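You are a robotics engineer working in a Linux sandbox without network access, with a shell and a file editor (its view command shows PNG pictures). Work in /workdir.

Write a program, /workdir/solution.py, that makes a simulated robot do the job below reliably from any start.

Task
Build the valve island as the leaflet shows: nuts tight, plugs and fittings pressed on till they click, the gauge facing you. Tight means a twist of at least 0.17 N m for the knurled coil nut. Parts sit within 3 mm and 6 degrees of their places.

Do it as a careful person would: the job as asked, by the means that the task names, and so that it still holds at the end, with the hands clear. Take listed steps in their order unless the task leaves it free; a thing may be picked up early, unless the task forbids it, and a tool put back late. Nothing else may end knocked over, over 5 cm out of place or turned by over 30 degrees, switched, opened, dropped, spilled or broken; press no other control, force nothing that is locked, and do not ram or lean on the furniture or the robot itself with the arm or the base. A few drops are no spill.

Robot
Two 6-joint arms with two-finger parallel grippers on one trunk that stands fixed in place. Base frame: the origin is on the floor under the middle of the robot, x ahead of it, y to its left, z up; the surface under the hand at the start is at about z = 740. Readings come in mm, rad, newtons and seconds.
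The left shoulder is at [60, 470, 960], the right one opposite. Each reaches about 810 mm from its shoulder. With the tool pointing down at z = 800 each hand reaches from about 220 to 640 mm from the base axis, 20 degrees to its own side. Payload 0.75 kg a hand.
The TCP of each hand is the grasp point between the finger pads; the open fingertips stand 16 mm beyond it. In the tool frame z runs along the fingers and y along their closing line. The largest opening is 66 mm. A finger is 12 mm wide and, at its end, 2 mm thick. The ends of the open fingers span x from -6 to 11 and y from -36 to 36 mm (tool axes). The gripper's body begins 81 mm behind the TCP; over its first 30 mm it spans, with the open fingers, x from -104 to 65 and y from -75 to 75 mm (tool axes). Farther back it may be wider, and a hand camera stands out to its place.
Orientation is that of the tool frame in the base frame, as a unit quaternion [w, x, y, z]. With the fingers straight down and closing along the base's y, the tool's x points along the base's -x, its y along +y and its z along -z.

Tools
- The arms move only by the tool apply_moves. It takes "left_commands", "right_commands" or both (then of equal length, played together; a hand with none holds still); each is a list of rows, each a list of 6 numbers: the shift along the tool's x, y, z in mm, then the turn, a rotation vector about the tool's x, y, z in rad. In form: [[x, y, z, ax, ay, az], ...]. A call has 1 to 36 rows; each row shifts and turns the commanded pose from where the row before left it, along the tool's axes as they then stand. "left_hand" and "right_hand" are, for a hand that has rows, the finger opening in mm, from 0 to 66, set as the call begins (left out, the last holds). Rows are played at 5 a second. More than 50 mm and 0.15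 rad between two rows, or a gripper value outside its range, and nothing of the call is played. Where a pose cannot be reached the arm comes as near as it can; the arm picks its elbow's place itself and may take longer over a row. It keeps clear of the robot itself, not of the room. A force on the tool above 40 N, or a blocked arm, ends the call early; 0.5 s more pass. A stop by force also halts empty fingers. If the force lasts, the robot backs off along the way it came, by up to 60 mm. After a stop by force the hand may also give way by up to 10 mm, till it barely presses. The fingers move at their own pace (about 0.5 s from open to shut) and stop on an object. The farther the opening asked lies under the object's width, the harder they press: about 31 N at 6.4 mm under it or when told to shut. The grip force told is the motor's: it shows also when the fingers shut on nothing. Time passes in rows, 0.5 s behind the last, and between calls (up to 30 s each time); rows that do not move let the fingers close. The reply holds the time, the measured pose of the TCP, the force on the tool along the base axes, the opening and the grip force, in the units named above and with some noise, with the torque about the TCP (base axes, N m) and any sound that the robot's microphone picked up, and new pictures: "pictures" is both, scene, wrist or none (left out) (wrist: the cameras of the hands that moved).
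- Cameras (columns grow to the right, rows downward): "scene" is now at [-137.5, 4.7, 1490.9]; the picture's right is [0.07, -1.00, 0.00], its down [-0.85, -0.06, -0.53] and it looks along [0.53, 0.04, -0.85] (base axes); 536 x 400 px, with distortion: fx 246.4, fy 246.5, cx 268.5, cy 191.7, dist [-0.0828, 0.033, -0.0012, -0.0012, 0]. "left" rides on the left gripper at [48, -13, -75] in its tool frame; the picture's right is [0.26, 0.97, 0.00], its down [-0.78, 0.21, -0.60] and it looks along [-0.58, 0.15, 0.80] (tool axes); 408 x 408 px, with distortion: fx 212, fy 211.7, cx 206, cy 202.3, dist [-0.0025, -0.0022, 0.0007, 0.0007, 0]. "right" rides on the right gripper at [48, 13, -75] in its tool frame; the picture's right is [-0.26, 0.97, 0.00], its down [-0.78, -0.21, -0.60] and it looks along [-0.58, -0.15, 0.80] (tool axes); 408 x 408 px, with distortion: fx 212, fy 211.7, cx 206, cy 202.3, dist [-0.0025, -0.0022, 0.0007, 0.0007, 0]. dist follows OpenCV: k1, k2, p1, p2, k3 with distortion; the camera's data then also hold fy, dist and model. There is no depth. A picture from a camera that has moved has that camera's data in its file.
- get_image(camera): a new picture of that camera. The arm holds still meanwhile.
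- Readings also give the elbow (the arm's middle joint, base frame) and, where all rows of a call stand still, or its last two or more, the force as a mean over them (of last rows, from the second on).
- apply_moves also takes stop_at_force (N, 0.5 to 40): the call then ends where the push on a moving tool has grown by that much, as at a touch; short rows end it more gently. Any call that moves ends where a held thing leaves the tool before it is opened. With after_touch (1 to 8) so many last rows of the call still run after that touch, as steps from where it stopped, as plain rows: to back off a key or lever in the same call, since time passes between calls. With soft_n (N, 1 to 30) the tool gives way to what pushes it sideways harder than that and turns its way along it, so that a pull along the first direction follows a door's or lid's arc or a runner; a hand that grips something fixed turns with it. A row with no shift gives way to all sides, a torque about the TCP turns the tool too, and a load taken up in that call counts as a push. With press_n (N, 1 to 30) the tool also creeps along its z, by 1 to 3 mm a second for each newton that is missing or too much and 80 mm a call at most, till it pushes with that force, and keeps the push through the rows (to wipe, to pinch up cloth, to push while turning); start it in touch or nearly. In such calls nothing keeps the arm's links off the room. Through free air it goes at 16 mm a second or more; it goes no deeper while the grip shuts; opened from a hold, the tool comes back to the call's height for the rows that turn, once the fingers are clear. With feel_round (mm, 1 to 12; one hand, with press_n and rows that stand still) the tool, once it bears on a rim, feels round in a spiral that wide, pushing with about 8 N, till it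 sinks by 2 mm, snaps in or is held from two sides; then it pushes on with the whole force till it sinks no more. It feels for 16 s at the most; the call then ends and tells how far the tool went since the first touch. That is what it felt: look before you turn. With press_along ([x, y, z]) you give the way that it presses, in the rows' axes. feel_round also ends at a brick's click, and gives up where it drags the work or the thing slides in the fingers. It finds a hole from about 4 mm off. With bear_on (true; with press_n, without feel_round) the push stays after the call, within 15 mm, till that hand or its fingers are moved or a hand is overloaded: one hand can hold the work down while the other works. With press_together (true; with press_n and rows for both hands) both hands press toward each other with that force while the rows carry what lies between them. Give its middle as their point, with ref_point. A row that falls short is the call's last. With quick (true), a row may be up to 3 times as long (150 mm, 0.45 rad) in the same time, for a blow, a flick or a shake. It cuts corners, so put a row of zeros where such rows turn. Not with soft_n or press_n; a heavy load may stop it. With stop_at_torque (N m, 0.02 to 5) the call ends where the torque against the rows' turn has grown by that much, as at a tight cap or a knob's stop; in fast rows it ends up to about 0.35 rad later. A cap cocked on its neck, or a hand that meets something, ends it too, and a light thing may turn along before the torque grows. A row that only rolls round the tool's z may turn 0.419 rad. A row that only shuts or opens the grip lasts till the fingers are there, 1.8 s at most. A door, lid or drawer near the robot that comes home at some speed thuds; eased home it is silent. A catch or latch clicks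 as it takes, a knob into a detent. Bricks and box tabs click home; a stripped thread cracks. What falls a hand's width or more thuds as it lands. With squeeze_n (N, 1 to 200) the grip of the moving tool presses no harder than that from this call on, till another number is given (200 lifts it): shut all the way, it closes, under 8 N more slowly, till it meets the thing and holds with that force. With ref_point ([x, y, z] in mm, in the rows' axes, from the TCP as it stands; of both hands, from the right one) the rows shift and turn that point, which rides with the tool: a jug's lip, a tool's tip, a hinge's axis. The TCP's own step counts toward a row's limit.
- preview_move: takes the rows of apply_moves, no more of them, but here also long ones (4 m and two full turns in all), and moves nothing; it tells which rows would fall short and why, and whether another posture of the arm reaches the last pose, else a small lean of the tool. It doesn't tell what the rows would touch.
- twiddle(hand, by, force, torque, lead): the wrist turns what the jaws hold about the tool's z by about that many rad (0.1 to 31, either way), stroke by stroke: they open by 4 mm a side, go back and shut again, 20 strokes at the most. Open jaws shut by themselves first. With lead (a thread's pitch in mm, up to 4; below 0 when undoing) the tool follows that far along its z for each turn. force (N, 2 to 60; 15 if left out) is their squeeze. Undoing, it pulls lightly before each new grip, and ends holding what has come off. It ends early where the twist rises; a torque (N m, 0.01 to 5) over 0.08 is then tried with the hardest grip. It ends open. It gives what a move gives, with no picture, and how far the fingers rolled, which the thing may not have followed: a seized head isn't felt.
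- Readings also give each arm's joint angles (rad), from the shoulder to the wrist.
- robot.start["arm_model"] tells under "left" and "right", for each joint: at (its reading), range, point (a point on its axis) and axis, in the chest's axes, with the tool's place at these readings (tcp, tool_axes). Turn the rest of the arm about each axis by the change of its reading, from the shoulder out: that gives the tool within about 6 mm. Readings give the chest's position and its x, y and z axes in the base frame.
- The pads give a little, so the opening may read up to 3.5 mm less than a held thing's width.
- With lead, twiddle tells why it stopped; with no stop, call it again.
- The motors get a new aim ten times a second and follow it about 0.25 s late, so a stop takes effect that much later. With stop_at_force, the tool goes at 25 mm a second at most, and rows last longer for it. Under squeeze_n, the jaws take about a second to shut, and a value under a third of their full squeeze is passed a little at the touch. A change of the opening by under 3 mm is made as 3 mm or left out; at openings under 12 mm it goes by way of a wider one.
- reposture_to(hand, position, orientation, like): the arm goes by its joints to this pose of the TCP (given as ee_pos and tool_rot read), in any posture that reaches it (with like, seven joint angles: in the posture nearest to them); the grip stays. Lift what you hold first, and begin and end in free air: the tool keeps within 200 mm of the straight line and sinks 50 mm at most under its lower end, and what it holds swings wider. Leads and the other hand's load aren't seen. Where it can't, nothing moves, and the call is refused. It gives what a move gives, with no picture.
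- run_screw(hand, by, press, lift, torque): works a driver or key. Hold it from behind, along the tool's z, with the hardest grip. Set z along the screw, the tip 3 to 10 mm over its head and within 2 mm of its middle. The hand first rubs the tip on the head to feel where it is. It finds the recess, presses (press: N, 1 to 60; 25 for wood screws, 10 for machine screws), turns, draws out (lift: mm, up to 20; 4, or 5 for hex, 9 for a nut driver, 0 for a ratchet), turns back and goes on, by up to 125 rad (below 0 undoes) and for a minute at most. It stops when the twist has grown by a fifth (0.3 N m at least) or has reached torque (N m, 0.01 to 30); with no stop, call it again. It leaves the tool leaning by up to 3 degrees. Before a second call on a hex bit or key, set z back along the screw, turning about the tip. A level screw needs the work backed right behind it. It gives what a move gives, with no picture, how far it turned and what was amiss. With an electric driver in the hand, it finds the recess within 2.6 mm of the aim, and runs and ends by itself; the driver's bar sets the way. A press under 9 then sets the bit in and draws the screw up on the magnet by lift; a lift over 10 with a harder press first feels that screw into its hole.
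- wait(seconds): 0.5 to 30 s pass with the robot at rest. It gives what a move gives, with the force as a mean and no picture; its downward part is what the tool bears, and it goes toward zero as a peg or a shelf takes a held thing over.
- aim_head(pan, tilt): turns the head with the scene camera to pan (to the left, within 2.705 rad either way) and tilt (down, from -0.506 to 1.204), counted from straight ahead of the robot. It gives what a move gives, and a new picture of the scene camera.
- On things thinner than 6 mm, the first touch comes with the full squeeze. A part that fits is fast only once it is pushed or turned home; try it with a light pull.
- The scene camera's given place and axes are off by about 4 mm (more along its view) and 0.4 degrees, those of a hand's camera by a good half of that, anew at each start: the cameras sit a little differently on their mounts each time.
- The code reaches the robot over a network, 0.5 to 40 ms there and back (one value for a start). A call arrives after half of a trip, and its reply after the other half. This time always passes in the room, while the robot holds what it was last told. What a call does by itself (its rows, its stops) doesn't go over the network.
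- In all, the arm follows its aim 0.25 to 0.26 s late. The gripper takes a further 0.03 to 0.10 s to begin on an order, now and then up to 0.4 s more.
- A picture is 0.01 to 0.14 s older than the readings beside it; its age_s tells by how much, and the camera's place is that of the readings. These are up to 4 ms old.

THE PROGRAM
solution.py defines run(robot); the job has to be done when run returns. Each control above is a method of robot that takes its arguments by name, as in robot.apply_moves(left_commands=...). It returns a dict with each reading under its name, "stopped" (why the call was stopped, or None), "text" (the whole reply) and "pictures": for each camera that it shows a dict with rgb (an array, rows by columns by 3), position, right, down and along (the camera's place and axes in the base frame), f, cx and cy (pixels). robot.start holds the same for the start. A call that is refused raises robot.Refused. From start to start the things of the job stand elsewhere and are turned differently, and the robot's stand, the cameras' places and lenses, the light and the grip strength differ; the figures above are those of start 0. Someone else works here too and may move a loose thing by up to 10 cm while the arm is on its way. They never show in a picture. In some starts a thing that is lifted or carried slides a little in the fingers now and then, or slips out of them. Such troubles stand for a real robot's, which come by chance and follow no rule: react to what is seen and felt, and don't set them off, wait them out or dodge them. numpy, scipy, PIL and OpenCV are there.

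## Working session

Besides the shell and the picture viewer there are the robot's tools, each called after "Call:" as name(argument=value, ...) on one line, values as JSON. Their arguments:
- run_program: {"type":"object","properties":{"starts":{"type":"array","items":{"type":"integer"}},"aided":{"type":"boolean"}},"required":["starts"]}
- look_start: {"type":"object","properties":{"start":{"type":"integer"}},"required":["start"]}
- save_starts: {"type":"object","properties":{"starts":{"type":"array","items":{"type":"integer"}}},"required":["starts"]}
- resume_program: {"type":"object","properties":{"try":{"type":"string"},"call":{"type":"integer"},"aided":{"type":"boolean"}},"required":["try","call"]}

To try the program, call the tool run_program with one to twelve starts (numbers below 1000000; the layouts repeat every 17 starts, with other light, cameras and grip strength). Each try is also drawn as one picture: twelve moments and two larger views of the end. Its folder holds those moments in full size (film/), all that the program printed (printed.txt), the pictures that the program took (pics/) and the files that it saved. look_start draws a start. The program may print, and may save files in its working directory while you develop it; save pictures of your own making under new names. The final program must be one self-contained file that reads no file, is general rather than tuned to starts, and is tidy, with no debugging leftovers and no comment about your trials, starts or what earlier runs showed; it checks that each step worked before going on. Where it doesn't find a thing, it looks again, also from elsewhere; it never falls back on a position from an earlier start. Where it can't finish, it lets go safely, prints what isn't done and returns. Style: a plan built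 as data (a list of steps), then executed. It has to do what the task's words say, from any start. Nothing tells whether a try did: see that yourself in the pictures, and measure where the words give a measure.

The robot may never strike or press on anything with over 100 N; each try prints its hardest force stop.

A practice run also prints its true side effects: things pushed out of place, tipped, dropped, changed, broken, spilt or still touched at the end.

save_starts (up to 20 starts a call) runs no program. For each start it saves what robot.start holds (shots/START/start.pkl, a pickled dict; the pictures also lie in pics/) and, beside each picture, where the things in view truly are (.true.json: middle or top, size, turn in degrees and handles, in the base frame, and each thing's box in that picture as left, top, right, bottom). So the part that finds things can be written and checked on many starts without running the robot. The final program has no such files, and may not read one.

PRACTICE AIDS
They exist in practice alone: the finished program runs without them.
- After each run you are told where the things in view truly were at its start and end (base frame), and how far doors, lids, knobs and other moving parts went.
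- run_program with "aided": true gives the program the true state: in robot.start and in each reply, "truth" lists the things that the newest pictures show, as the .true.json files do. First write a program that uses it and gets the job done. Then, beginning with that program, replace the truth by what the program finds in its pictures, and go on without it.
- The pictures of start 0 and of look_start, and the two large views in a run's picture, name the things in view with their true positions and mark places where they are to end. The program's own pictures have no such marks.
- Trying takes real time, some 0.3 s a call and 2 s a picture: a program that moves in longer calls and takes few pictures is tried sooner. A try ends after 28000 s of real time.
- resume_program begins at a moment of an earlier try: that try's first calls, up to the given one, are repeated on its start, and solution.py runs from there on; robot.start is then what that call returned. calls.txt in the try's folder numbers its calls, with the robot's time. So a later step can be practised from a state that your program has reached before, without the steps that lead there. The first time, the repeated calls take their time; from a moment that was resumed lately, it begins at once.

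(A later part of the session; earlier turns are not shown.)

```bash
cd /workdir && cat src/g_skills.py
```

```text
# ---------------------------------------------------------------- the work

# Looks at the start, for the left arm (mirrored for the right): a point in the manifold's frame,
# the distance, the tilt from the vertical, and the roll of the hand.
SURVEY = [((0, 30, 0), 270, 42, 0), ((0, 30, 0), 200, 55, 0), ((0, 50, 0), 230, 28, 180),
          ((30, 250, -15), 280, 22, 180), ((-150, 190, -15), 280, 18, 180)]
# Tilts from the vertical, and azimuths, from which a missing thing is looked for in turn.
VIEWPOINTS = [(15, 0), (35, 55), (35, -55), (45, 0), (25, 80), (25, -80), (8, 40)]
# Push (N) and rocking (degrees), one after the other for as long as a part sticks.
EASING = [(0, 1), (1, 2), (2, 2.5), (3, 3), (4, 3), (5, 3), (6, 3), (8, 3)]
GENTLE = [(0, 1), (2, 1.5), (3, 1.5), (4, 2), (6, 2), (8, 2)]
PRESSING = [(8, 1), (11, 1), (14, 1), (17, 0.7), (20, 0.7), (23, 0.5), (26, 0.5)]
PITCH, NUT_WIDTH, NUT_GRIP = 1.25, 25.0, 10.0
TIGHT = 0.2  # N m, a little more than the job asks for
ATTEMPTS = 10


class Worker:
    """Carries out steps with one arm at a time, while the other is parked."""

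    def __init__(self, robot):
        self.link = Link(robot)
        self.arms = [Arm(self.link, name) for name in ("left", "right")]
        self.arm = self.bench = self.route = None
        self.viewpoints = itertools.cycle(VIEWPOINTS)
        self.load = self.held = self.width = None  # the thing in the fingers, its pose there, its width

    @property
    def holding(self):
        return self.load is not None and self.arm.opening > self.width - 3

    # -- getting about

    def travel(self, arm, goal, opening=None):
        """Go over the things on the table to a pose or to joint angles."""
        if self.arm not in (None, arm):
            self.park()
        self.arm = arm
        arm.anchor()
        arm.forget_local_error()
        points = hand_points(round(arm.opening if opening is None else opening))[0]
        if self.load:
            points = np.vstack([points, apply(self.held, corners_of(self.load.kind))])
        heights = self.bench.heights(but=self.load) if self.bench else np.zeros(Bench.CELLS, np.uint8)
        goal = goal if goal.ndim == 1 else arm.solve(goal)
        arm.follow(Terrain(heights).way(arm, goal, points, laden=bool(self.load)), opening=opening)

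    def park(self):
        if self.arm:
            self.travel(self.arm, np.r_[Arm.PARKED[:5], np.clip(self.arm.joints[5], -2, 2)])
            self.arm = None

    def rise(self, height, **options):
        """Go straight up or down, as far as the arm reaches."""
        poses = np.array([shift(z=z) @ self.arm.pose for z in np.linspace(0, height, int(abs(height) / 9.1) + 2)[1:]])
        reachable = self.arm.inverse(frame(-self.arm.errors[9:12]) @ poses)[:, 2] > 0.4
        self.arm.follow([self.arm.solve(pose) for pose in poses[reachable]] or [self.arm.aim], **options)

    # -- looking

    def register(self, view, others=(), wide=False):
        """Correct the arm's calibration by where the island shows. Returns whether it was seen."""
        arm, island, pose = self.arm, self.bench.island, self.bench.pose
        others = [*view.hiding, *others, *(thing.body for thing in self.bench.things if thing is not self.load)]
        pivot = frame(apply(view.pose, (0, 0, 130)))
        if wide:
            turned = [about(pivot, turn(Z, a), pose) for a in (-6, -3, 0, 3, 6)]
            starts = sweep(view, island, turned, grid(30, 30, 2.5), others)
            seen = max((fit(view, island, start, (10, 10, 10, 4, 4, 4), others, (8, 6, 4, 3, 2, 2), pivot, pose)
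                        for start in starts), key=lambda seen: seen.count, default=Fit(pose))
        else:
            seen = fit(view, island, pose, (3, 3, 3, 1.5, 1.5, 1.5), others, (7, 5, 4, 3, 2, 2), pivot)
        note("  register", wide, round(seen.share, 2), seen.count, twist(inv(pivot) @ seen.pose @ inv(pose) @ pivot) * DEG)
        if seen.share < 0.55 or seen.count < 60:
            return False
        q, in_camera = arm.joints, inv(view.pose) @ seen.pose
        arm.forget_local_error()
        arm.learn(lambda e: twist(inv(pivot) @ arm.true_pose(q, e) @ arm.mount(e) @ in_camera @ inv(pose) @ pivot),
                  seen.information / 4)
        view.pose, view.hiding = arm.pose @ arm.mount(), [arm.fingers()]
        return True

    def align(self, view, others=()):
        if not (self.register(view, others) or self.register(view, others, wide=True)):
            raise Trouble("the island does not show")

    def look(self, arms, point, *viewpoint, **options):
        """A picture of a point, taken with the camera of the best placed arm."""
        self.travel(*Terrain(self.bench.heights()).vantage(arms, point, *viewpoint, **options), opening=66)
        return self.arm.view()

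    def overview(self):
        """A picture of the head's camera."""
        view = View(self.link.picture("scene"))
        self.bench.take_in(view)
        return view

    def survey(self, wanted):
        """Find the manifold, calibrate the arms on it, and find the loose parts."""
        for arm in self.arms:
            if not arm.calibrate_mount(arm.view(self.link.robot.start["pictures"][arm.name])):
                arm.calibrate_mount(arm.view())
        for arm in self.arms:
            self.travel(arm, Arm.PARKED)
        self.arm = None
        for pan, tilt in ((0, 1.0), (-0.2, 0.9), (0.2, 0.9), (0, 0.7)):
            overview = View(self.link.call("aim_head", pan=pan, tilt=tilt)["pictures"]["scene"])
            pose = Bench.find_manifold(overview)
            if pose is not None:
                break
        else:
            raise Trouble("the manifold is not to be seen")
        self.bench, views = Bench(pose, wanted), [overview]
        self.bench.take_in(overview)
        for arm in self.arms:
            known = False
            for (x, y, z), distance, tilt, roll in SURVEY:
                view = self.look([arm], apply(pose, (x, -arm.side * y, z)), distance, tilt, 15 * arm.side, [roll])
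                known |= self.register(view, wide=not known) or (y < 100 and self.register(view, wide=True))
                self.bench.take_in(view)
                views.append(view)
        self.bench.search(sorted(views, key=lambda view: (view is overview, view.pose[2, 2])))
        note("survey: missing", self.bench.missing)

    def glance(self, point, *viewpoint):
        """A list with a picture of a point, taken in; empty if no hand can look there."""
        try:
            view = self.look(self.arms, point, *viewpoint)
        except Trouble:
            return []
        self.register(view)
        self.bench.take_in(view)
        return [view]

    def look_for(self, kind):
        """Search for a missing thing: in an overview, and from several sides wherever that hints at it."""
        self.park()
        bench, overview = self.bench, self.overview()
        known, missing = overview.covered(bench.bodies()), bench.missing.count(kind)
        hints = bench.blotches(overview, kind, known)[:4] + bench.last_seen.get(kind, [])
        hints += [block.middle for block in bench.of_kind("block")]
        series = [(hint, []) for hint in hints]
        for viewpoint, (hint, views) in itertools.product(itertools.islice(self.viewpoints, 3), series):
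            views += self.glance(hint, 210, *viewpoint)
            bench.search(views[-1:], tumbled=True)
            if bench.missing.count(kind) < missing:
                return
        for hint, views in reversed(series):
            if len(views) > 1 and bench.missing.count(kind) == missing:
                find = bench.rummage(views, kind, hint, 100)
                if find.merit > 0.5:
                    bench.adopt(find, doubtful=True)

    def examine(self, thing):
        """Look at a thing from all sides, to be sure how it lies. If that stays unclear, it is to be
        set down in the open, once, and examined there."""
        views = [view for azimuth in (0, 90, 180, -90) for view in self.glance(thing.middle, 175, 40, azimuth)]
        self.bench.lose(thing)
        find = self.bench.settle(views, thing) if views else NOTHING
        note("  examined", thing.kind, round(find.merit, 2), find.thing and (find.thing.middle, find.thing.pose[2, :3], round(heading(find.thing.pose))))
        if find.merit > 0.62:
            find.thing.unclear &= not thing.unclear
            self.bench.adopt(find)

    def take_stock(self, needed):
        """Look once for whatever has gone missing, so that the hands keep clear of it, and again for
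        the kind that is needed."""
        bench = self.bench
        for kind in block_first(bench.unsought | ({needed} if not bench.of_kind(needed) else set())):
            if kind in bench.missing:
                self.look_for(kind)
        for thing in [thing for thing in bench.things if thing.doubtful]:
            self.examine(thing)
        bench.unsought.clear()
        if not bench.of_kind(needed):
            raise Trouble(f"no {needed} is to be seen")

    def review(self, thing):
        """Look closely at a loose thing, and notice what else has gone from its place."""
        bench, view = self.bench, self.arm.view()
        bench.take_in(view)
        upright_round = KINDS[thing.kind].round and abs(thing.pose[2, 2]) > 0.95
        find = bench.match(view, thing.kind, thing.spun(*((0,) if upright_round else (-10, 0, 10))),
                           grid(12, 12, 1.5), but=thing)
        gone = ([thing] if find.merit < 0.55 else []) + bench.vacated(view) + bench.vacated(self.overview())
        for other in gone:
            bench.lose(*bench.together(other))
        if gone:
            bench.search([view], tumbled=True)
            raise Trouble(f"the {gone[0].kind} is not where it was")
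        thing.pose = find.thing.pose

    def check_hold(self, view):
        """Measure how the load sits in the fingers, where it may have slid or swung."""
        arm, shape = self.arm, self.load.shape
        others = view.hiding + self.bench.bodies(but=self.load)
        pivot, pose = arm.pose @ frame(PAD), arm.pose @ self.held

        def fitted(start):
            return fit(view, shape, start, (2, 1, 2, 3, 5, 3), others, (8, 6, 4, 3, 2, 2), pivot)

        seen = fitted(pose)
        if seen.share < 0.72:
            swings = [about(pivot, turn(Y, angle), pose) for angle in range(-45, 46, 5)]
            starts = sweep(view, shape, swings, grid(15, 0, 1.5, 15) @ pivot[:3, :3].T, others)
            rival = max(map(fitted, starts), key=lambda other: other.share, default=seen)
            seen = rival if rival.share > seen.share + 0.1 and rival.count > 0.7 * seen.count else seen
        note("  hold", round(seen.share, 2), seen.count, twist(inv(pivot) @ seen.pose @ inv(pose) @ pivot) * DEG)
        if seen.share < 0.4 or not self.holding:
            raise Trouble(f"the {self.load.kind} does not sit right in the fingers")
        self.held = inv(arm.pose) @ seen.pose

    def sight(self):
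        """Measure the load and the island in one picture."""
        view = self.arm.view()
        self.check_hold(view)
        self.align(view, [(self.load.shape, self.arm.pose @ self.held)])

    def inspect(self, step, expected, search=0.0):
        """How a part sits on the island, as an offset from its seat, or None if it does not show
        there. It is looked for at an expected height, and up to so far above and below."""
        view, shape, seat = self.arm.view(), SHAPES[step.kind], self.seat(step)
        pose = seat @ shift(z=expected)
        with self.bench.without(step.name):
            self.align(view, [(shape, pose)])
            others = view.hiding + self.bench.bodies()
            starts = [pose] + (sweep(view, shape, [pose], grid(0, 0, 1, search), others) if search else [])
            seen = max((fit(view, shape, start, (1, 1, 3, 1.5, 1.5, 4), others, (5, 4, 3, 2, 2)) for start in starts),
                       key=lambda seen: seen.count)
        note("  inspect", step.name, round(seen.share, 2), seen.count, twist(inv(seat) @ seen.pose) * DEG)
        return inv(seat) @ seen.pose if seen.share > 0.5 else None

    # -- taking and leaving

    def take(self, kind, seat, thing=None):
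        """Pick up the given thing, or whichever of a kind is best placed."""
        bench = self.bench
        self.take_stock(kind)
        things = [thing] if thing in bench.things else bench.of_kind(kind)
        route, carry = choose_carry([Route(bench, self.arms, other, seat) for other in things])
        thing = route.thing
        for _ in range(3):
            if carry.cost > HOPELESS:
                self.shove(thing)
                raise Trouble(f"the {kind} lies where it cannot be gripped")
            arm, thing.pose = carry.arm, carry.start
            note("take", kind, arm.name, round(carry.cost, 1), thing.pose[:3, 3], apply(carry.grasp, PAD), carry.home)
            tool = thing.pose @ carry.grasp
            bench.tried.append(tool)
            self.travel(arm, shift(z=HOVER) @ tool, carry.width + PLAYS[0])
            self.review(thing)
            distance, angle = gap(tool, thing.pose @ carry.grasp)
            if distance < 15 and angle < 15 and route.allows(arm, carry.grasp, carry.width, thing.pose):
                break
            route, carry = choose_carry([Route(bench, self.arms, thing, seat)])
        else:
            raise Trouble(f"no steady grasp is found for the {kind}")
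        self.route = route
        self.grasp(thing, carry)

    def shove(self, thing):
        """Push a thing out of a tight place. It and its neighbours are to be examined afterwards."""
        bench = self.bench
        for other in bench.things:
            other.doubtful |= other.kind != "block" and norm(other.middle - thing.middle) < 45
        arm, start, end = choose_shove(bench, self.arms, thing)
        note("shove", thing.kind, arm.name, thing.middle, apply(start, PAD), apply(end, PAD))
        self.travel(arm, shift(z=HOVER) @ start, 50)
        view = arm.view()
        bench.take_in(view)
        find = bench.match(view, thing.kind, [thing.pose], grid(9, 9, 1.5), but=thing)
        if find.merit > 0.55:
            start, end = (frame(find.thing.middle - thing.middle) @ tool for tool in (start, end))
        arm.go(shift(z=25) @ start, 4, opening=0)
        arm.close_in(start, arm.miss(shift(z=25) @ start))
        if arm.miss(start)[2] < 5:
            arm.go(end, 4)
            arm.go(blend(end, start, 0.15), 4)
        thing.doubtful = False
        bench.lose(thing)
        self.rise(HOVER)

    def grasp(self, thing, carry):
        arm, tool = self.arm, thing.pose @ carry.grasp
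        opening = self.route.terrain.opening(tool, carry.width)
        above = shift(z=max(apply(thing.pose, corners_of(thing.kind))[:, 2].max() - apply(tool, PAD)[2], 8) + 9) @ tool
        arm.go(above, 6, opening=opening)
        arm.close_in(tool, arm.miss(above))
        if arm.miss(tool)[2] > 4:
            self.bench.lose(thing)
            raise Trouble(f"the fingers do not get round the {thing.kind}")
        arm.grip(0)
        note("  shut", arm.opening, arm.read("gripper_force"))
        if not (0.68 * carry.width if carry.cost < LAST_RESORT else 4) < arm.opening < carry.width + 3:
            self.bench.lose(thing)
            arm.grip(max(opening, arm.opening + 4))
            raise Trouble(f"the fingers have missed the {thing.kind}")
        self.load, self.width = thing, arm.opening
        self.held = squeezed(thing.kind, inv(arm.pose) @ thing.pose, carry.grasp)
        self.rise(24)

    def let_go(self):
        """Stop pushing, open the fingers as far as there is room, and withdraw them."""
        arm, thing = self.arm, self.load
        thing.pose = arm.pose @ self.held
        opening = Terrain(self.bench.heights(but=thing)).opening(arm.pose, round(self.width) + 1)
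        arm.relax()
        self.load = None
        arm.grip(opening)
        self.rise(HOVER + 4)

    def put_down(self):
        """Set the load on the table, where it is best placed for what follows."""
        arm, thing = self.arm, self.load
        carry = self.route.carry_on(arm, self.held, round(self.width), home=False)
        if not np.isfinite(carry.cost):
            raise Trouble(f"there is no place to set the {thing.kind} down")
        note("put down", thing.kind, carry.goal[:3, 3], round(carry.cost, 1))
        self.travel(arm, shift(z=22) @ carry.goal @ inv(self.held))
        with contextlib.suppress(Trouble):
            self.check_hold(arm.view())
        if not self.holding:
            raise Trouble(f"the {thing.kind} has slipped out")
        arm.go(shift(z=5) @ carry.goal @ inv(self.held), 6)
        arm.go(carry.goal @ inv(self.held), 2, push=2.5)
        note("  landed", twist(inv(carry.goal) @ arm.pose @ self.held) * DEG)
        x, y, z = (arm.pose @ self.held)[:3, 3]
        if z > carry.goal[2, 3] + 6:
            self.bench.distrust(apply(carry.goal, middle_of(thing.kind)))
            self.route = Route(self.bench, self.arms, thing, self.route.seats[0])
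            self.rise(25)
            raise Trouble(f"something lies where the {thing.kind} was to be set down")
        self.let_go()
        thing.pose, thing.doubtful = frame((x, y, carry.goal[2, 3]), carry.goal[:3, :3]), thing.unclear
        if topples(thing.kind, thing.pose[2, :3]):
            self.bench.lose(thing)

    # -- putting parts on

    def seat(self, step):
        return self.bench.pose @ (self.bench.fitted[step.base][0] if step.base else np.eye(4)) @ step.place

    def over(self, seat, joints=None):
        """Where the load's foot is, or would be at these joint angles, from its seat."""
        return (inv(seat) @ (self.arm.pose if joints is None else self.arm.true_pose(joints)) @ self.held)[:3, 3]

    def rock(self, seat, trim, heights, angle, push=0.0, phase=0.0, radius=0.0):
        """Move the load through some heights over its seat, while it wobbles about its foot by an angle
        and the foot feels round in a circle."""
        path, count = [], len(heights)
        for number, height in enumerate(heights, 1):
            swell, turned = min(1, number / 2, (count - number) / 2), 0.8 * number + phase
            spoke = swell * np.array([math.cos(turned), math.sin(turned), 0.4 * math.sin(1.7 * turned)])
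            foot = frame((*(trim + radius * spoke[:2]), height), rot(math.radians(angle) * spoke))
            path.append(self.arm.solve(seat @ foot @ inv(self.held)))
        self.arm.follow(path, push)

    def clicked(self):
        """Whether the step's part has snapped in, and not popped out again."""
        return re.findall("snap|pop", " ".join(["pop", *self.link.sounds]))[-1] == "snap"

    def lower(self, seat, trim, floor, efforts):
        """Bring the load down to a height over its seat, or till it clicks. Returns whether it got there."""
        mouth, stuck, rounds = KINDS[self.load.kind].mouth, 0, 0
        aim = self.over(seat)[2]
        while (height := self.over(seat)[2]) > floor and not self.clicked():
            if stuck == len(efforts):
                return False
            outside = height > mouth - 1.5
            if outside and not stuck:
                trim -= 0.4 * (trim + (self.over(seat) - self.over(seat, self.arm.aim))[:2])
            (push, angle), radius = efforts[stuck], min(0.8 * stuck, 3) * outside
            start, aim, rounds = aim, max(aim - 5, height - (2 if stuck else 6), -2), rounds + 1
            heights = np.linspace(start, aim, 2 if height > mouth + 6 else 11)[1:]
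            self.rock(seat, trim, heights, angle, push, 2 * rounds, radius)
            stuck = stuck + 1 if height - self.over(seat)[2] < 1 else 0
            if stuck == 3 and not self.clicked():
                with contextlib.suppress(Trouble):
                    self.check_hold(self.arm.view())
            note("   low", self.over(seat), trim, stuck, push, self.arm.read("ft_force"), self.arm.opening, self.link.sounds)
        return True

    def withdraw(self, seat):
        """Lift the load off its post or out of its port."""
        seat = seat @ turn(Z, heading(inv(seat) @ self.arm.pose @ self.held))
        height, clear = self.over(seat)[2], KINDS[self.load.kind].mouth + 10
        if height < clear:
            self.rock(seat, self.over(seat)[:2], np.linspace(height, clear, int((clear - height) / 2) + 4)[1:], 1.2)

    def insert(self):
        """Bring the load home. Returns False if, as it sits in the fingers, that cannot be done."""
        arm, kind, width = self.arm, KINDS[self.load.kind], round(self.width)
        carry = self.route.carry_on(arm, self.held, width, home=True)
        if not np.isfinite(carry.cost):
            return False
        seat = carry.goal
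        self.travel(arm, shift(z=kind.mouth + 28) @ seat @ inv(self.held))
        for attempt in range(4):
            self.sight()
            if not self.route.allows(arm, inv(self.held), width, seat):
                return False
            if attempt == 0:
                arm.go(shift(z=kind.mouth + 10) @ seat @ inv(self.held), 6)
            elif getattr(self, kind.joint)(seat, np.zeros(2)):
                return True
            else:
                self.withdraw(seat)
        raise Trouble(f"the {self.load.kind} does not go on")

    def slide(self, seat, trim):
        for _ in range(3):
            if not self.lower(seat, trim, 0.8, EASING) and self.over(seat)[2] > 3:
                return False
            self.sight()
            if self.over(seat)[2] < 1.8:
                return True
        return False

    def thread(self, seat, trim):
        """Set a nut on its post and give it its first turn."""
        mouth = KINDS["nut"].mouth
        if not self.lower(seat, trim, mouth - 2.4, GENTLE[:5]) and self.over(seat)[2] > mouth - 1.5:
            return False
        place = shift(*self.over(seat) - (0, 0, 1))
        self.arm.follow([self.arm.solve(seat @ place @ turn(Z, -a) @ inv(self.held)) for a in range(0, 41, 5)], push=3)
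        return True

    def snap(self, seat, trim):
        self.lower(seat, trim, 3.0, GENTLE)
        if not self.clicked() and self.over(seat)[2] < 5:
            self.lower(seat, trim, -4, PRESSING)
        return self.clicked()

    def confirm(self, step, search=0.0):
        """Check a part on the island by eye, in doubt from a second side as well. If it is home, it
        belongs to the island from now on."""
        kind, seat = KINDS[step.kind], self.seat(step)
        threaded = kind.joint == "thread"
        highest = {"slide": 2.0, "thread": kind.mouth - 1.4, "snap": 3.5 if self.clicked() else -np.inf}[kind.joint]
        loose = None
        for side in range(2):
            if side:
                middle = apply(seat, middle_of(step.kind))
                self.travel(*Terrain(self.bench.heights()).vantage([self.arm], middle, 170, 45), opening=66)
            offset = self.inspect(step, kind.mouth - 3 if threaded else search, max(search, 4))
            if offset is None:
                continue
            spin = 0 if kind.round else heading(offset)
            if norm(offset[:2, 3]) < 2.5 and offset[2, 3] < highest and slant(offset) < 5 and abs(spin) < 5:
                place = shift(z=offset[2, 3] * threaded) @ turn(Z, spin * (step.kind == "coil"))
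                self.bench.build_in(step.name, step.kind, inv(self.bench.pose) @ seat @ place)
                self.bench.missing.remove(step.kind)
                return True
            loose = NOTHING._replace(thing=Thing(step.kind, seat @ offset))
        if loose:
            self.bench.adopt(loose)
        return False

    # -- the steps

    def fit(self, step):
        """Fetch a part, by way of the table if need be, and put it on."""
        thing = None
        for _ in range(6):
            if not self.load:
                self.take(step.kind, self.seat(step), thing)
            thing = self.load
            if self.insert():
                break
            self.put_down()
        else:
            raise Trouble(f"no grasp brings the {step.name} home")
        self.let_go()
        self.bench.lose(thing)
        if not self.confirm(step):
            raise Trouble(f"the {step.name} is not home")

    def nut_height(self, step, expected):
        """Measure how far a nut stands above its seat. One that is off its thread is to be fitted anew."""
        bench, offset = self.bench, self.inspect(step, expected, 3)
        if offset is None or norm(offset[:2, 3]) > 3 or offset[2, 3] > KINDS["nut"].mouth - 1:
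            self.rise(25)
            del bench.fitted[step.name]
            bench.missing.append(step.kind)
            if not self.confirm(step, 6):
                raise Trouble(f"the {step.name} is not on its thread")
            raise Trouble(f"the {step.name} is hard to see")
        bench.build_in(step.name, step.kind, inv(bench.pose) @ self.seat(step) @ shift(z=max(offset[2, 3], 0)))
        return offset[2, 3]

    def tighten(self, step):
        """Turn a nut down stroke by stroke, till it sits on its coil and twice meets the twist asked for."""
        if step.name not in self.bench.fitted:
            self.fit(step)
        seat, opening = self.seat(step), NUT_WIDTH + PLAYS[0]
        height = (inv(seat) @ self.bench.pose @ self.bench.fitted[step.name][0])[2, 3]
        with self.bench.without(step.name):
            terrain = Terrain(self.bench.heights())
        arm, grasp, azimuths = terrain.stroke(self.arms, frame(apply(seat, (0, 0, NUT_GRIP))), NUT_WIDTH)
        sink = PITCH * np.ptp(azimuths) / 360
        note("tighten", arm.name, azimuths[[0, -1]], slant(grasp))

        def at(azimuth, lift=0.0):
            return frame(apply(seat, (0, 0, NUT_GRIP + max(height, 0) + lift))) @ turn(Z, azimuth) @ grasp

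        def stroke():
            """Grip, turn, open and go back. Returns whether the twist ended the turn."""
            if norm(miss := arm.miss(at(azimuths[0]))) > 3.2:
                arm.close_in(at(azimuths[0]), miss / 2)
            note("   at", arm.miss(at(azimuths[0])))
            arm.grip(0)
            if not NUT_WIDTH - 6 < arm.opening < NUT_WIDTH + 1:
                arm.grip(opening)
                raise Trouble(f"the fingers have missed the {step.name}")
            free = arm.follow([arm.solve(at(a)) for a in azimuths[1:]], stop_at_torque=TIGHT)
            reached = azimuths[np.argmin([gap(arm.pose, at(a))[1] for a in azimuths])]
            note("   stroke", round(height, 2), free, reached, arm.opening)
            if not free:
                arm.grip(opening)
                arm.anchor()
            arm.follow([arm.aim] * 2 + [arm.solve(at(a)) for a in azimuths[::-1] if a >= reached], opening=opening)
            return not free

        self.travel(arm, at(azimuths[0], 25), opening)
        height = self.nut_height(step, height)
        arm.go(at(azimuths[0]), 5)
        firm = idle = 0
        while firm < 2:
            before, count = height, 0
            while count < 5 and firm < 2:
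                firm, count = firm + 1 if stroke() else 0, count + 1
                height -= sink * (not firm)
            height = self.nut_height(step, max(height, 0))
            idle = idle + 1 if before - height < 0.3 * count * sink else 0
            if idle > 1 and firm < 2:
                raise Trouble(f"the {step.name} does not get tight")
        if height > 1.2:
            raise Trouble(f"the {step.name} binds before it is down")
        self.bench.build_in(step.name, step.kind, inv(self.bench.pose) @ seat)
        self.rise(25)

    def recover(self, step):
        """After a mishap: get the hand free and empty. Returns whether the part turns out to be home."""
        arm, thing, seat = self.arm, self.load, self.seat(step)
        if arm is None:
            return False
        at_seat = thing and norm(self.over(seat)[:2]) < 12 and self.over(seat)[2] < KINDS[thing.kind].mouth + 35
        if self.holding:
            if at_seat:
                self.withdraw(seat)
            self.rise(15)
            self.put_down()
            return False
        if thing:
            thing.pose, self.load = arm.pose @ self.held, None
            self.bench.lose(thing)
            arm.grip(self.width + PLAYS[1])
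        elif step.action == "tighten":
            arm.grip(max(arm.opening, NUT_WIDTH + PLAYS[0]))
        self.rise(HOVER)
        return at_seat and self.confirm(step, KINDS[thing.kind].mouth / 2)

    def carry_out(self, step):
        """Do a step, and after each mishap do it again."""
        self.link.sounds.clear()
        self.bench.tried.clear()
        for _ in range(ATTEMPTS):
            note("STEP", step.action, step.name, _)
            try:
                return getattr(self, step.action)(step)
            except MISHAPS as trouble:
                note("TROUBLE", trouble)
                last = trouble
            for _ in range(3):
                with contextlib.suppress(*MISHAPS):
                    if self.recover(step) and step.action == "fit":
                        return None
                    break
        raise Trouble(f"{step.action} {step.name}: {last}")

    def retire(self):
        """Leave whatever is still held on what lies under it, and take the hands clear."""
        with contextlib.suppress(*MISHAPS):
            if self.load:
                depth = apply(self.arm.pose @ self.held, corners_of(self.load.kind))[:, 2].min() - TABLE
                with contextlib.suppress(Trouble):
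                    self.rise(-depth, stop_at_force=10)
                self.let_go()
            self.park()
```

```bash
cd /workdir && cat src/e_bench.py src/h_run.py
```

```text
# ---------------------------------------------------------------- what stands where

class Thing:
    """A loose thing. It is doubtful while it has to be examined for which way round it lies, and
    unclear if that cannot be told where it is."""

    def __init__(self, kind, pose):
        self.kind, self.shape, self.pose = kind, SHAPES[kind], pose
        self.doubtful = self.unclear = self.examined = False

    @property
    def body(self):
        return self.shape, self.pose

    @property
    def middle(self):
        return apply(self.pose, middle_of(self.kind))

    def spun(self, *angles):
        """Its pose, turned about the vertical through its bulk by each angle."""
        bulk = apply(self.pose, self.shape[0].centre) if self.kind == "plug" else self.middle
        return [about(frame(bulk), turn(Z, angle), self.pose) for angle in angles]

    def twins(self):
        """All its poses in which its bulk fills about the same space."""
        bulk, is_round = self.shape[0], KINDS[self.kind].round
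        centre, size = middle_of(self.kind) if is_round else bulk.centre, np.ptp(bulk.corners, axis=0)
        if bulk.barrel:
            axis = unit(bulk.barrel[1] - bulk.barrel[0])
            turns = [rot(axis * math.radians(roll)) @ rot(flip * Y)
                     for roll in range(0, 360, 360 if is_round else 12) for flip in (0, np.pi)]
        else:
            turns = [R for R in Rotation.create_group("O").as_matrix() if np.abs(np.abs(R) @ size - size).max() < 3]
        return [self.pose @ frame(centre, R) @ frame(-centre) for R in turns]


# A thing as fitted to pictures: its merit from 0 to 1, the weight of the evidence for it, and by
# how many the edge points that agree outnumber those that do not.
Find = namedtuple("Find", "thing merit evidence surplus")
NOTHING = Find(None, 0.0, 0.0, 0.0)


def best_of(finds):
    return max(finds, key=lambda find: find.evidence, default=NOTHING)


def disk(radius):
    return cv2.getStructuringElement(cv2.MORPH_ELLIPSE, (2 * radius + 1,) * 2)


def block_first(kinds):
    return sorted(set(kinds), key=lambda kind: (kind != "block", kind))


class Bench:
    """The island as far as it is built, the loose things, and the parts of the table seen to be bare."""

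    CORNER, CELLS = np.array([100, -650]), np.array([800, 1300])  # a map of the table in millimetres
    STRANGER = 45  # the height allowed for whatever is not known

    def __init__(self, pose, wanted):
        self.pose, self.fitted = pose, {}
        self.things, self.missing = [], list(wanted)
        self.last_seen, self.unsought = {}, set(wanted)
        self.tried = []  # the tool poses at which the part of this step has been reached for
        self.bare = np.zeros(self.CELLS, np.uint8)
        self.claim((self.island, pose))

    @staticmethod
    def find_manifold(view):
        """The manifold's pose in a picture of the head's camera, or None."""
        shape, level = SHAPES["manifold"], shift(560, 0, TABLE + DECK)
        starts = sweep(view, shape, [level @ turn(Z, a) for a in range(-30, 31, 6)], grid(150, 210, 7), keep=6)
        best = max((fit(view, shape, pose, (10, 10, 0.1, 0.05, 0.05, 5), reaches=(3, 2, 2, 2)) for pose in starts),
                   key=lambda seen: seen.count, default=Fit(level))
        note("manifold", best.share, best.count, best.pose[:3, 3], heading(best.pose))
        return best.pose if best.share > 0.6 else None

    @property
    def island(self):
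        return SHAPES["manifold"] + [solid for _, solids in self.fitted.values() for solid in solids]

    def bodies(self, but=None):
        return [(self.island, self.pose)] + [thing.body for thing in self.things if thing is not but]

    def of_kind(self, *kinds):
        return [thing for thing in self.things if thing.kind in kinds]

    def holes(self):
        return [block.pose @ shift(*hole) for block in self.of_kind("block") for hole in BLOCK_HOLES]

    def in_block(self, thing):
        return thing.kind in FITTINGS and any(gap(hole, thing.pose)[0] < 6 for hole in self.holes())

    def together(self, thing):
        """A thing and whatever moves with it: the block and the fittings in it go as one."""
        group = self.of_kind("block") + list(filter(self.in_block, self.things))
        return group if thing in group else [thing]

    def build_in(self, name, kind, place):
        self.fitted[name] = place, [solid.moved(place) for solid in SHAPES[kind]]

    @contextlib.contextmanager
    def without(self, name):
        """The island as it would be without one of its parts."""
        whole = self.fitted
        self.fitted = {other: entry for other, entry in whole.items() if other != name}
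        try:
            yield
        finally:
            self.fitted = whole

    def lose(self, *things):
        for thing in things:
            if thing in self.things:
                note("lost", thing.kind)
                self.things.remove(thing)
                self.missing.append(thing.kind)
                self.unsought.add(thing.kind)
                if not thing.doubtful:
                    self.last_seen[thing.kind] = [np.r_[thing.middle[:2], TABLE + 15]]

    def within_work(self, points):
        local = apply(inv(self.pose), points)
        return (np.abs(local[..., 0] + 90) < 290) & (np.abs(local[..., 1]) < 460)

    # -- the map

    def outlines(self, bodies):
        """The top height and the outline on the map of each solid, the lowest first."""
        pieces = [apply(pose, solid.corners) for shape, pose in bodies for solid in shape]
        return [(p[:, 2].max() - TABLE, cv2.convexHull(np.int32((p[:, :2] - self.CORNER).round()[:, ::-1])))
                for p in sorted(pieces, key=lambda p: p[:, 2].max())]

    def claim(self, body):
        """The table under and around a known thing holds no stranger."""
        for _, outline in self.outlines([body]):
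            cv2.fillConvexPoly(self.bare, outline, 1)
            cv2.polylines(self.bare, [outline], True, 1, 36)

    def distrust(self, point):
        """Something unknown lies at about this point."""
        cv2.circle(self.bare, np.int32(point[:2] - self.CORNER)[::-1].tolist(), 45, 0, -1)

    def heights(self, but=None):
        """How high things stand on each cell. What is unknown behind the island may be a tall stand."""
        solid = cv2.morphologyEx(cv2.morphologyEx(self.bare, cv2.MORPH_CLOSE, disk(5)), cv2.MORPH_OPEN, disk(8))
        unknown = cv2.distanceTransform(1 - solid, cv2.DIST_L2, 3)
        behind = np.arange(self.CELLS[0])[:, None] + self.CORNER[0] > self.pose[0, 3] + 50
        heights = np.uint8(np.where(unknown > 0, np.minimum(self.STRANGER + 1.5 * unknown * behind, 255), 0))
        for height, outline in self.outlines(self.bodies(but)):
            cv2.fillConvexPoly(heights, outline, int(np.clip(round(height), 0, 255)))
        return heights

    # -- looking

    def take_in(self, view):
        """Balance a picture's colours on the mat, and note where the table shows bare."""
        pixels = view.lattice(6).reshape(-1, 2)
        table = self.within_work(view.onto(pixels, TABLE))
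        table &= cast(self.bodies() + view.hiding, view.pose[:3, 3], view.rays(pixels))[1] < 0
        view.balance(pixels[table] if table.sum() > 30 else pixels)
        plain = cv2.erode(cv2.medianBlur(np.uint8(view.plain & ~view.covered(view.hiding)), 5), disk(1))
        cells = np.stack(np.mgrid[1:self.CELLS[0]:4, 1:self.CELLS[1]:4], -1) + self.CORNER
        pixels = view.project(np.dstack([cells, np.full(cells.shape[:2], TABLE)]))
        self.bare |= np.kron(view.sample(pixels, plain) & view.inside(pixels), np.ones((4, 4), np.uint8))

    def vacated(self, view):
        """The loose things in whose places the picture shows bare mat."""
        gone = []
        for thing in self.things:
            bulk = thing.shape[0]
            pixels = view.project(apply(thing.pose, 0.7 * bulk.corners + 0.3 * bulk.centre))
            if (view.inside(pixels) & view.sample(pixels[None], np.uint8(view.plain))[0]).mean() > 0.85:
                gone.append(thing)
        return gone

    def blotches(self, view, kind, known):
        """Points above the table where the picture shows, on the mat, a patch of the kind's colour and size."""
        mask = np.uint8(resembles(view.tones, SHAPES[kind][0].colour) & ~known)
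        mask = cv2.morphologyEx(cv2.morphologyEx(mask, cv2.MORPH_CLOSE, disk(1)), cv2.MORPH_OPEN, np.ones((2, 2)))
        count, labels, stats, centres = cv2.connectedComponentsWithStats(mask)
        if count < 2:
            return []
        points = view.onto(centres[1:], TABLE + 15)
        depth = (points - view.pose[:3, 3]) @ view.pose[:3, 2]
        size = stats[1:, 4] * (depth / view.focal[0]) ** 2 / np.sort(np.ptp(corners_of(kind), axis=0))[1:].prod()
        good = []
        for i in np.flatnonzero((size > 0.2) & (size < 3.5) & self.within_work(points)):
            close = cv2.dilate(np.uint8(labels == i + 1), disk(2))
            around = (cv2.dilate(close, disk(4)) > close) & ~known
            if view.plain[around].sum() > 0.35 * around.sum():
                good.append(i)
        return [points[i] for i in sorted(good, key=lambda i: abs(math.log(size[i])))]

    def rate(self, view, kind, pose, sigma, but=None):
        """Fit a kind at a pose."""
        shape, others = SHAPES[kind], self.bodies(but) + view.hiding
        seen = fit(view, shape, pose, sigma, others, (5, 3, 2, 2), pivot=frame(apply(pose, middle_of(kind))))
        alike, shown, area = likeness(view, shape, seen.pose, others)
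        coloured = min(alike + 0.25, 1)
        merit = seen.share * coloured * min(shown + 0.35, 1) * min(seen.count / 25, 1)
        evidence = (seen.share * alike) ** 2 * (seen.count * area) ** 0.5 * (1 if slant(pose) < 30 else 0.9)
        surplus = coloured * seen.count * (2 - 1 / max(seen.share, 0.01))
        return Find(Thing(kind, seen.pose), merit, evidence, surplus)

    def match(self, view, kind, poses, moves, but=None):
        """The best fit of a kind at or near any of the poses, also the other way round."""
        shape, others = SHAPES[kind], self.bodies(but) + view.hiding
        rated = functools.partial(self.rate, view, kind, sigma=(4, 4, 1.2, 0.7, 0.7, 8), but=but)
        best = best_of(map(rated, sweep(view, shape, poses, moves, others, keep=min(2 + len(poses) // 15, 8))))
        if best.merit > 0.3 and not (KINDS[kind].round or but and but.examined):
            for pose in best.thing.spun(*((90, 180, 270) if kind == "plug" else (180,))):
                best = best_of([best, *map(rated, sweep(view, shape, [pose], grid(4, 4, 1), others, keep=1))])
        note("  match", kind, round(best.merit, 2), best.thing and (best.thing.pose[:3, 3], round(heading(best.thing.pose)), round(slant(best.thing.pose))))
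        return best

    def guesses(self, view, kind, known, tumbled):
        """Groups of poses at which a thing of this kind may stand, each with the shifts to try."""
        is_round = KINDS[kind].round
        if kind in FITTINGS:
            for hole in self.holes():
                if all(gap(hole, other.pose)[0] > 10 for other in self.of_kind(*FITTINGS)):
                    yield [hole @ turn(Z, a) for a in range(0, 360, 360 if is_round else 90)], grid(3, 3, 1.5)
            if not tumbled:
                return
        for x, y, _ in self.blotches(view, kind, known)[:5]:
            if kind == "block":
                yield [shift(x, y, TABLE) @ turn(Z, a) for a in range(-90, 90, 6)], grid(30, 30, 3)
            else:
                yield [shift(x, y, TABLE) @ turn(Z, a) @ resting(kind, up)
                       for up in (KINDS[kind].rests if tumbled else [Z])
                       for a in range(0, 360, 360 if is_round and up[2] else 12)], grid(14, 14, 2)

    def search(self, views, tumbled=False):
        """Look for what is missing in pictures that were taken in. Weak finds are taken last, and only
        of things that stand upright."""
        weak = []
        for view in views:
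            known = view.covered(self.bodies() + view.hiding) if self.missing else None
            for kind in block_first(self.missing):
                for poses, moves in self.guesses(view, kind, known, tumbled):
                    find = self.match(view, kind, poses, moves)
                    if find.merit > 0.75:
                        self.adopt(find, doubtful=tumbled and kind != "block" and not self.in_block(find.thing))
                    elif find.merit > 0.5 and not tumbled:
                        weak.append(find)
                    if kind not in self.missing:
                        break
        for find in sorted(weak, key=lambda find: -find.merit):
            self.adopt(find)

    def oddness(self, view, kind, points):
        """How much the picture shows, about each point, of the kind's colours in place of those expected."""
        pixels, bodies = view.lattice(2), self.bodies()
        _, struck, facing = cast(bodies, view.pose[:3, 3], view.rays(pixels))
        tones = view.sample(pixels, view.tones).reshape(-1, 3)

        def unlike(colour, shade):
            return norm(chroma(tones - tone(colour))) + 0.3 * np.abs(lightness(tones - tone(colour)) + shade)

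        expected = np.array([solid.colour for shape, _ in bodies for solid in shape] + [MAT])[struck]
        own = np.min([unlike(solid.colour, 0.2) for solid in SHAPES[kind]], 0)
        odd = (own < 0.3) & (own + 0.08 < unlike(expected, 0.6 * (1 - facing[:, 2].clip(0))))
        odd = np.where(view.covered(view.hiding)[::2, ::2], 0.3, odd.reshape(pixels.shape[:2]))
        odd = cv2.GaussianBlur(np.float32(np.pad(odd[1:-1, 1:-1], 1)), (0, 0), 5)
        return view.sample(view.project(points) / 2, odd)

    def sunk(self, thing):
        """Whether a thing would reach into the table or into something known."""
        corners = apply(thing.pose, corners_of(thing.kind))
        inside = any(solid.holds(apply(inv(pose), corners), -4) for shape, pose in self.bodies() for solid in shape)
        return corners[:, 2].min() < TABLE - 5 or (inside and not self.in_block(thing))

    def weigh(self, views, kind, pose, doubts):
        """Fit a kind to several pictures in turn, with less doubt (mm) in each round."""
        for doubt, view in itertools.product(doubts, views):
            pose = self.rate(view, kind, pose, doubt * np.array([1, 1, 1, 2, 2, 2])).thing.pose
        _, merits, evidence, surplus = zip(*(self.rate(view, kind, pose, (1, 1, 1, 0.5, 0.5, 0.5)) for view in views))
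        return Find(Thing(kind, pose), np.median(merits), sum(evidence) * np.mean(merits), sum(surplus))

    def rummage(self, views, kind, near, reach):
        """Look about a point, in several pictures at once, for a thing that lies anyhow on anything."""
        points = (grid(reach, reach, 4) + (*near[:2], TABLE))[:, None] + np.outer(range(8, 120, 4), Z)
        odd = np.array([self.oddness(view, kind, points) for view in views])
        rank, best = odd.prod(0), NOTHING
        for _ in range(2):
            peak = np.unravel_index(rank.argmax(), rank.shape)
            rank[norm(points - points[peak]) < 35] = 0
            view, poses = views[odd[(..., *peak)].argmax()], frame(points[peak]) @ every_way(kind)
            starts = sweep(view, SHAPES[kind], poses, grid(14, 14, 2), self.bodies() + view.hiding, keep=15)
            best = best_of([best, *(self.weigh([view, *views], kind, pose, (6, 4, 2, 1)) for pose in starts)])
            note("  rummage", kind, points[peak], round(best.merit, 2), best.thing and (best.thing.middle, round(slant(best.thing.pose))))
            if best.merit > 0.7:
                break
        return best

    def settle(self, views, guess):
        """Where exactly a thing lies and which way round, from pictures of all its sides."""
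        best = self.weigh(views, guess.kind, guess.pose, (6, 4, 2, 1))
        if best.merit < 0.7:
            best = best_of([best, self.rummage(views, guess.kind, guess.middle, 24)])
        finds = [self.weigh(views, guess.kind, pose, (2, 1)) for pose in best.thing.twins()]
        note("  settle", guess.kind, round(best.merit, 2), sorted([(round(f.surplus), round(f.merit, 2), self.sunk(f.thing)) for f in finds])[::-1][:3])
        finds = [find for find in finds if not self.sunk(find.thing)] or finds
        best = max(finds, key=lambda find: find.surplus + 12 * (slant(find.thing.pose) < 30))
        best.thing.examined = True
        best.thing.unclear = any(gap(find.thing.pose, best.thing.pose)[1] > 60
                                 for find in finds if find.surplus > best.surplus - 20)
        return best

    def adopt(self, find, doubtful=False):
        """Take a find for a missing thing. A clear find shows that whatever stood there has been pushed away."""
        thing = find.thing
        ousted = [other for other in self.things if norm(other.middle - thing.middle) < 16]
        if thing.kind in self.missing and (find.merit > 0.75 or not ousted):
            self.lose(*ousted)
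            thing.doubtful = doubtful
            self.things.append(thing)
            self.missing.remove(thing.kind)
            self.claim(thing.body)


# ---------------------------------------------------------------- the plan

# A step acts on a named part of some kind, whose place is given on another part or on the manifold.
Step = namedtuple("Step", "action name kind base place")


def leaflet():
    """The steps of the leaflet, in its order."""
    plan = [Step("fit", f"{colour} valve", f"{colour} valve", None, shift(POST_X, y))
            for colour, y in STATIONS.items()]
    plan += [Step("fit", f"{colour} coil", "coil", f"{colour} valve", shift(z=VALVE_TOP)) for colour in STATIONS]
    plan += [Step(action, f"{colour} nut", "nut", f"{colour} valve", shift(z=COIL_TOP))
             for colour in STATIONS for action in ("fit", "tighten")]
    plan += [Step("fit", f"{colour} plug", "plug", f"{colour} coil", shift(*PLUG_SEAT)) for colour in STATIONS]
    plan += [Step("fit", f"{port} {kind}", kind, None, shift(*PORTS[port], PORT_TOP - STEM))
             for port, kind in (("rear left", "silencer"), ("front left", "silencer"),
                                ("front right", "elbow"), ("rear right", "gauge"))]
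    return plan


def run(robot):
    plan, worker = leaflet(), Worker(robot)
    try:
        worker.survey(["block"] + [step.kind for step in plan if step.action == "fit"])
        while plan:
            worker.carry_out(plan[0])
            plan.pop(0)
    except MISHAPS as trouble:
        print(f"Stopped: {trouble}.")
        print("Not done: " + ", ".join(f"{step.action} {step.name}" for step in plan) + ".")
    else:
        print("The valve island is built.")
    worker.retire()
```

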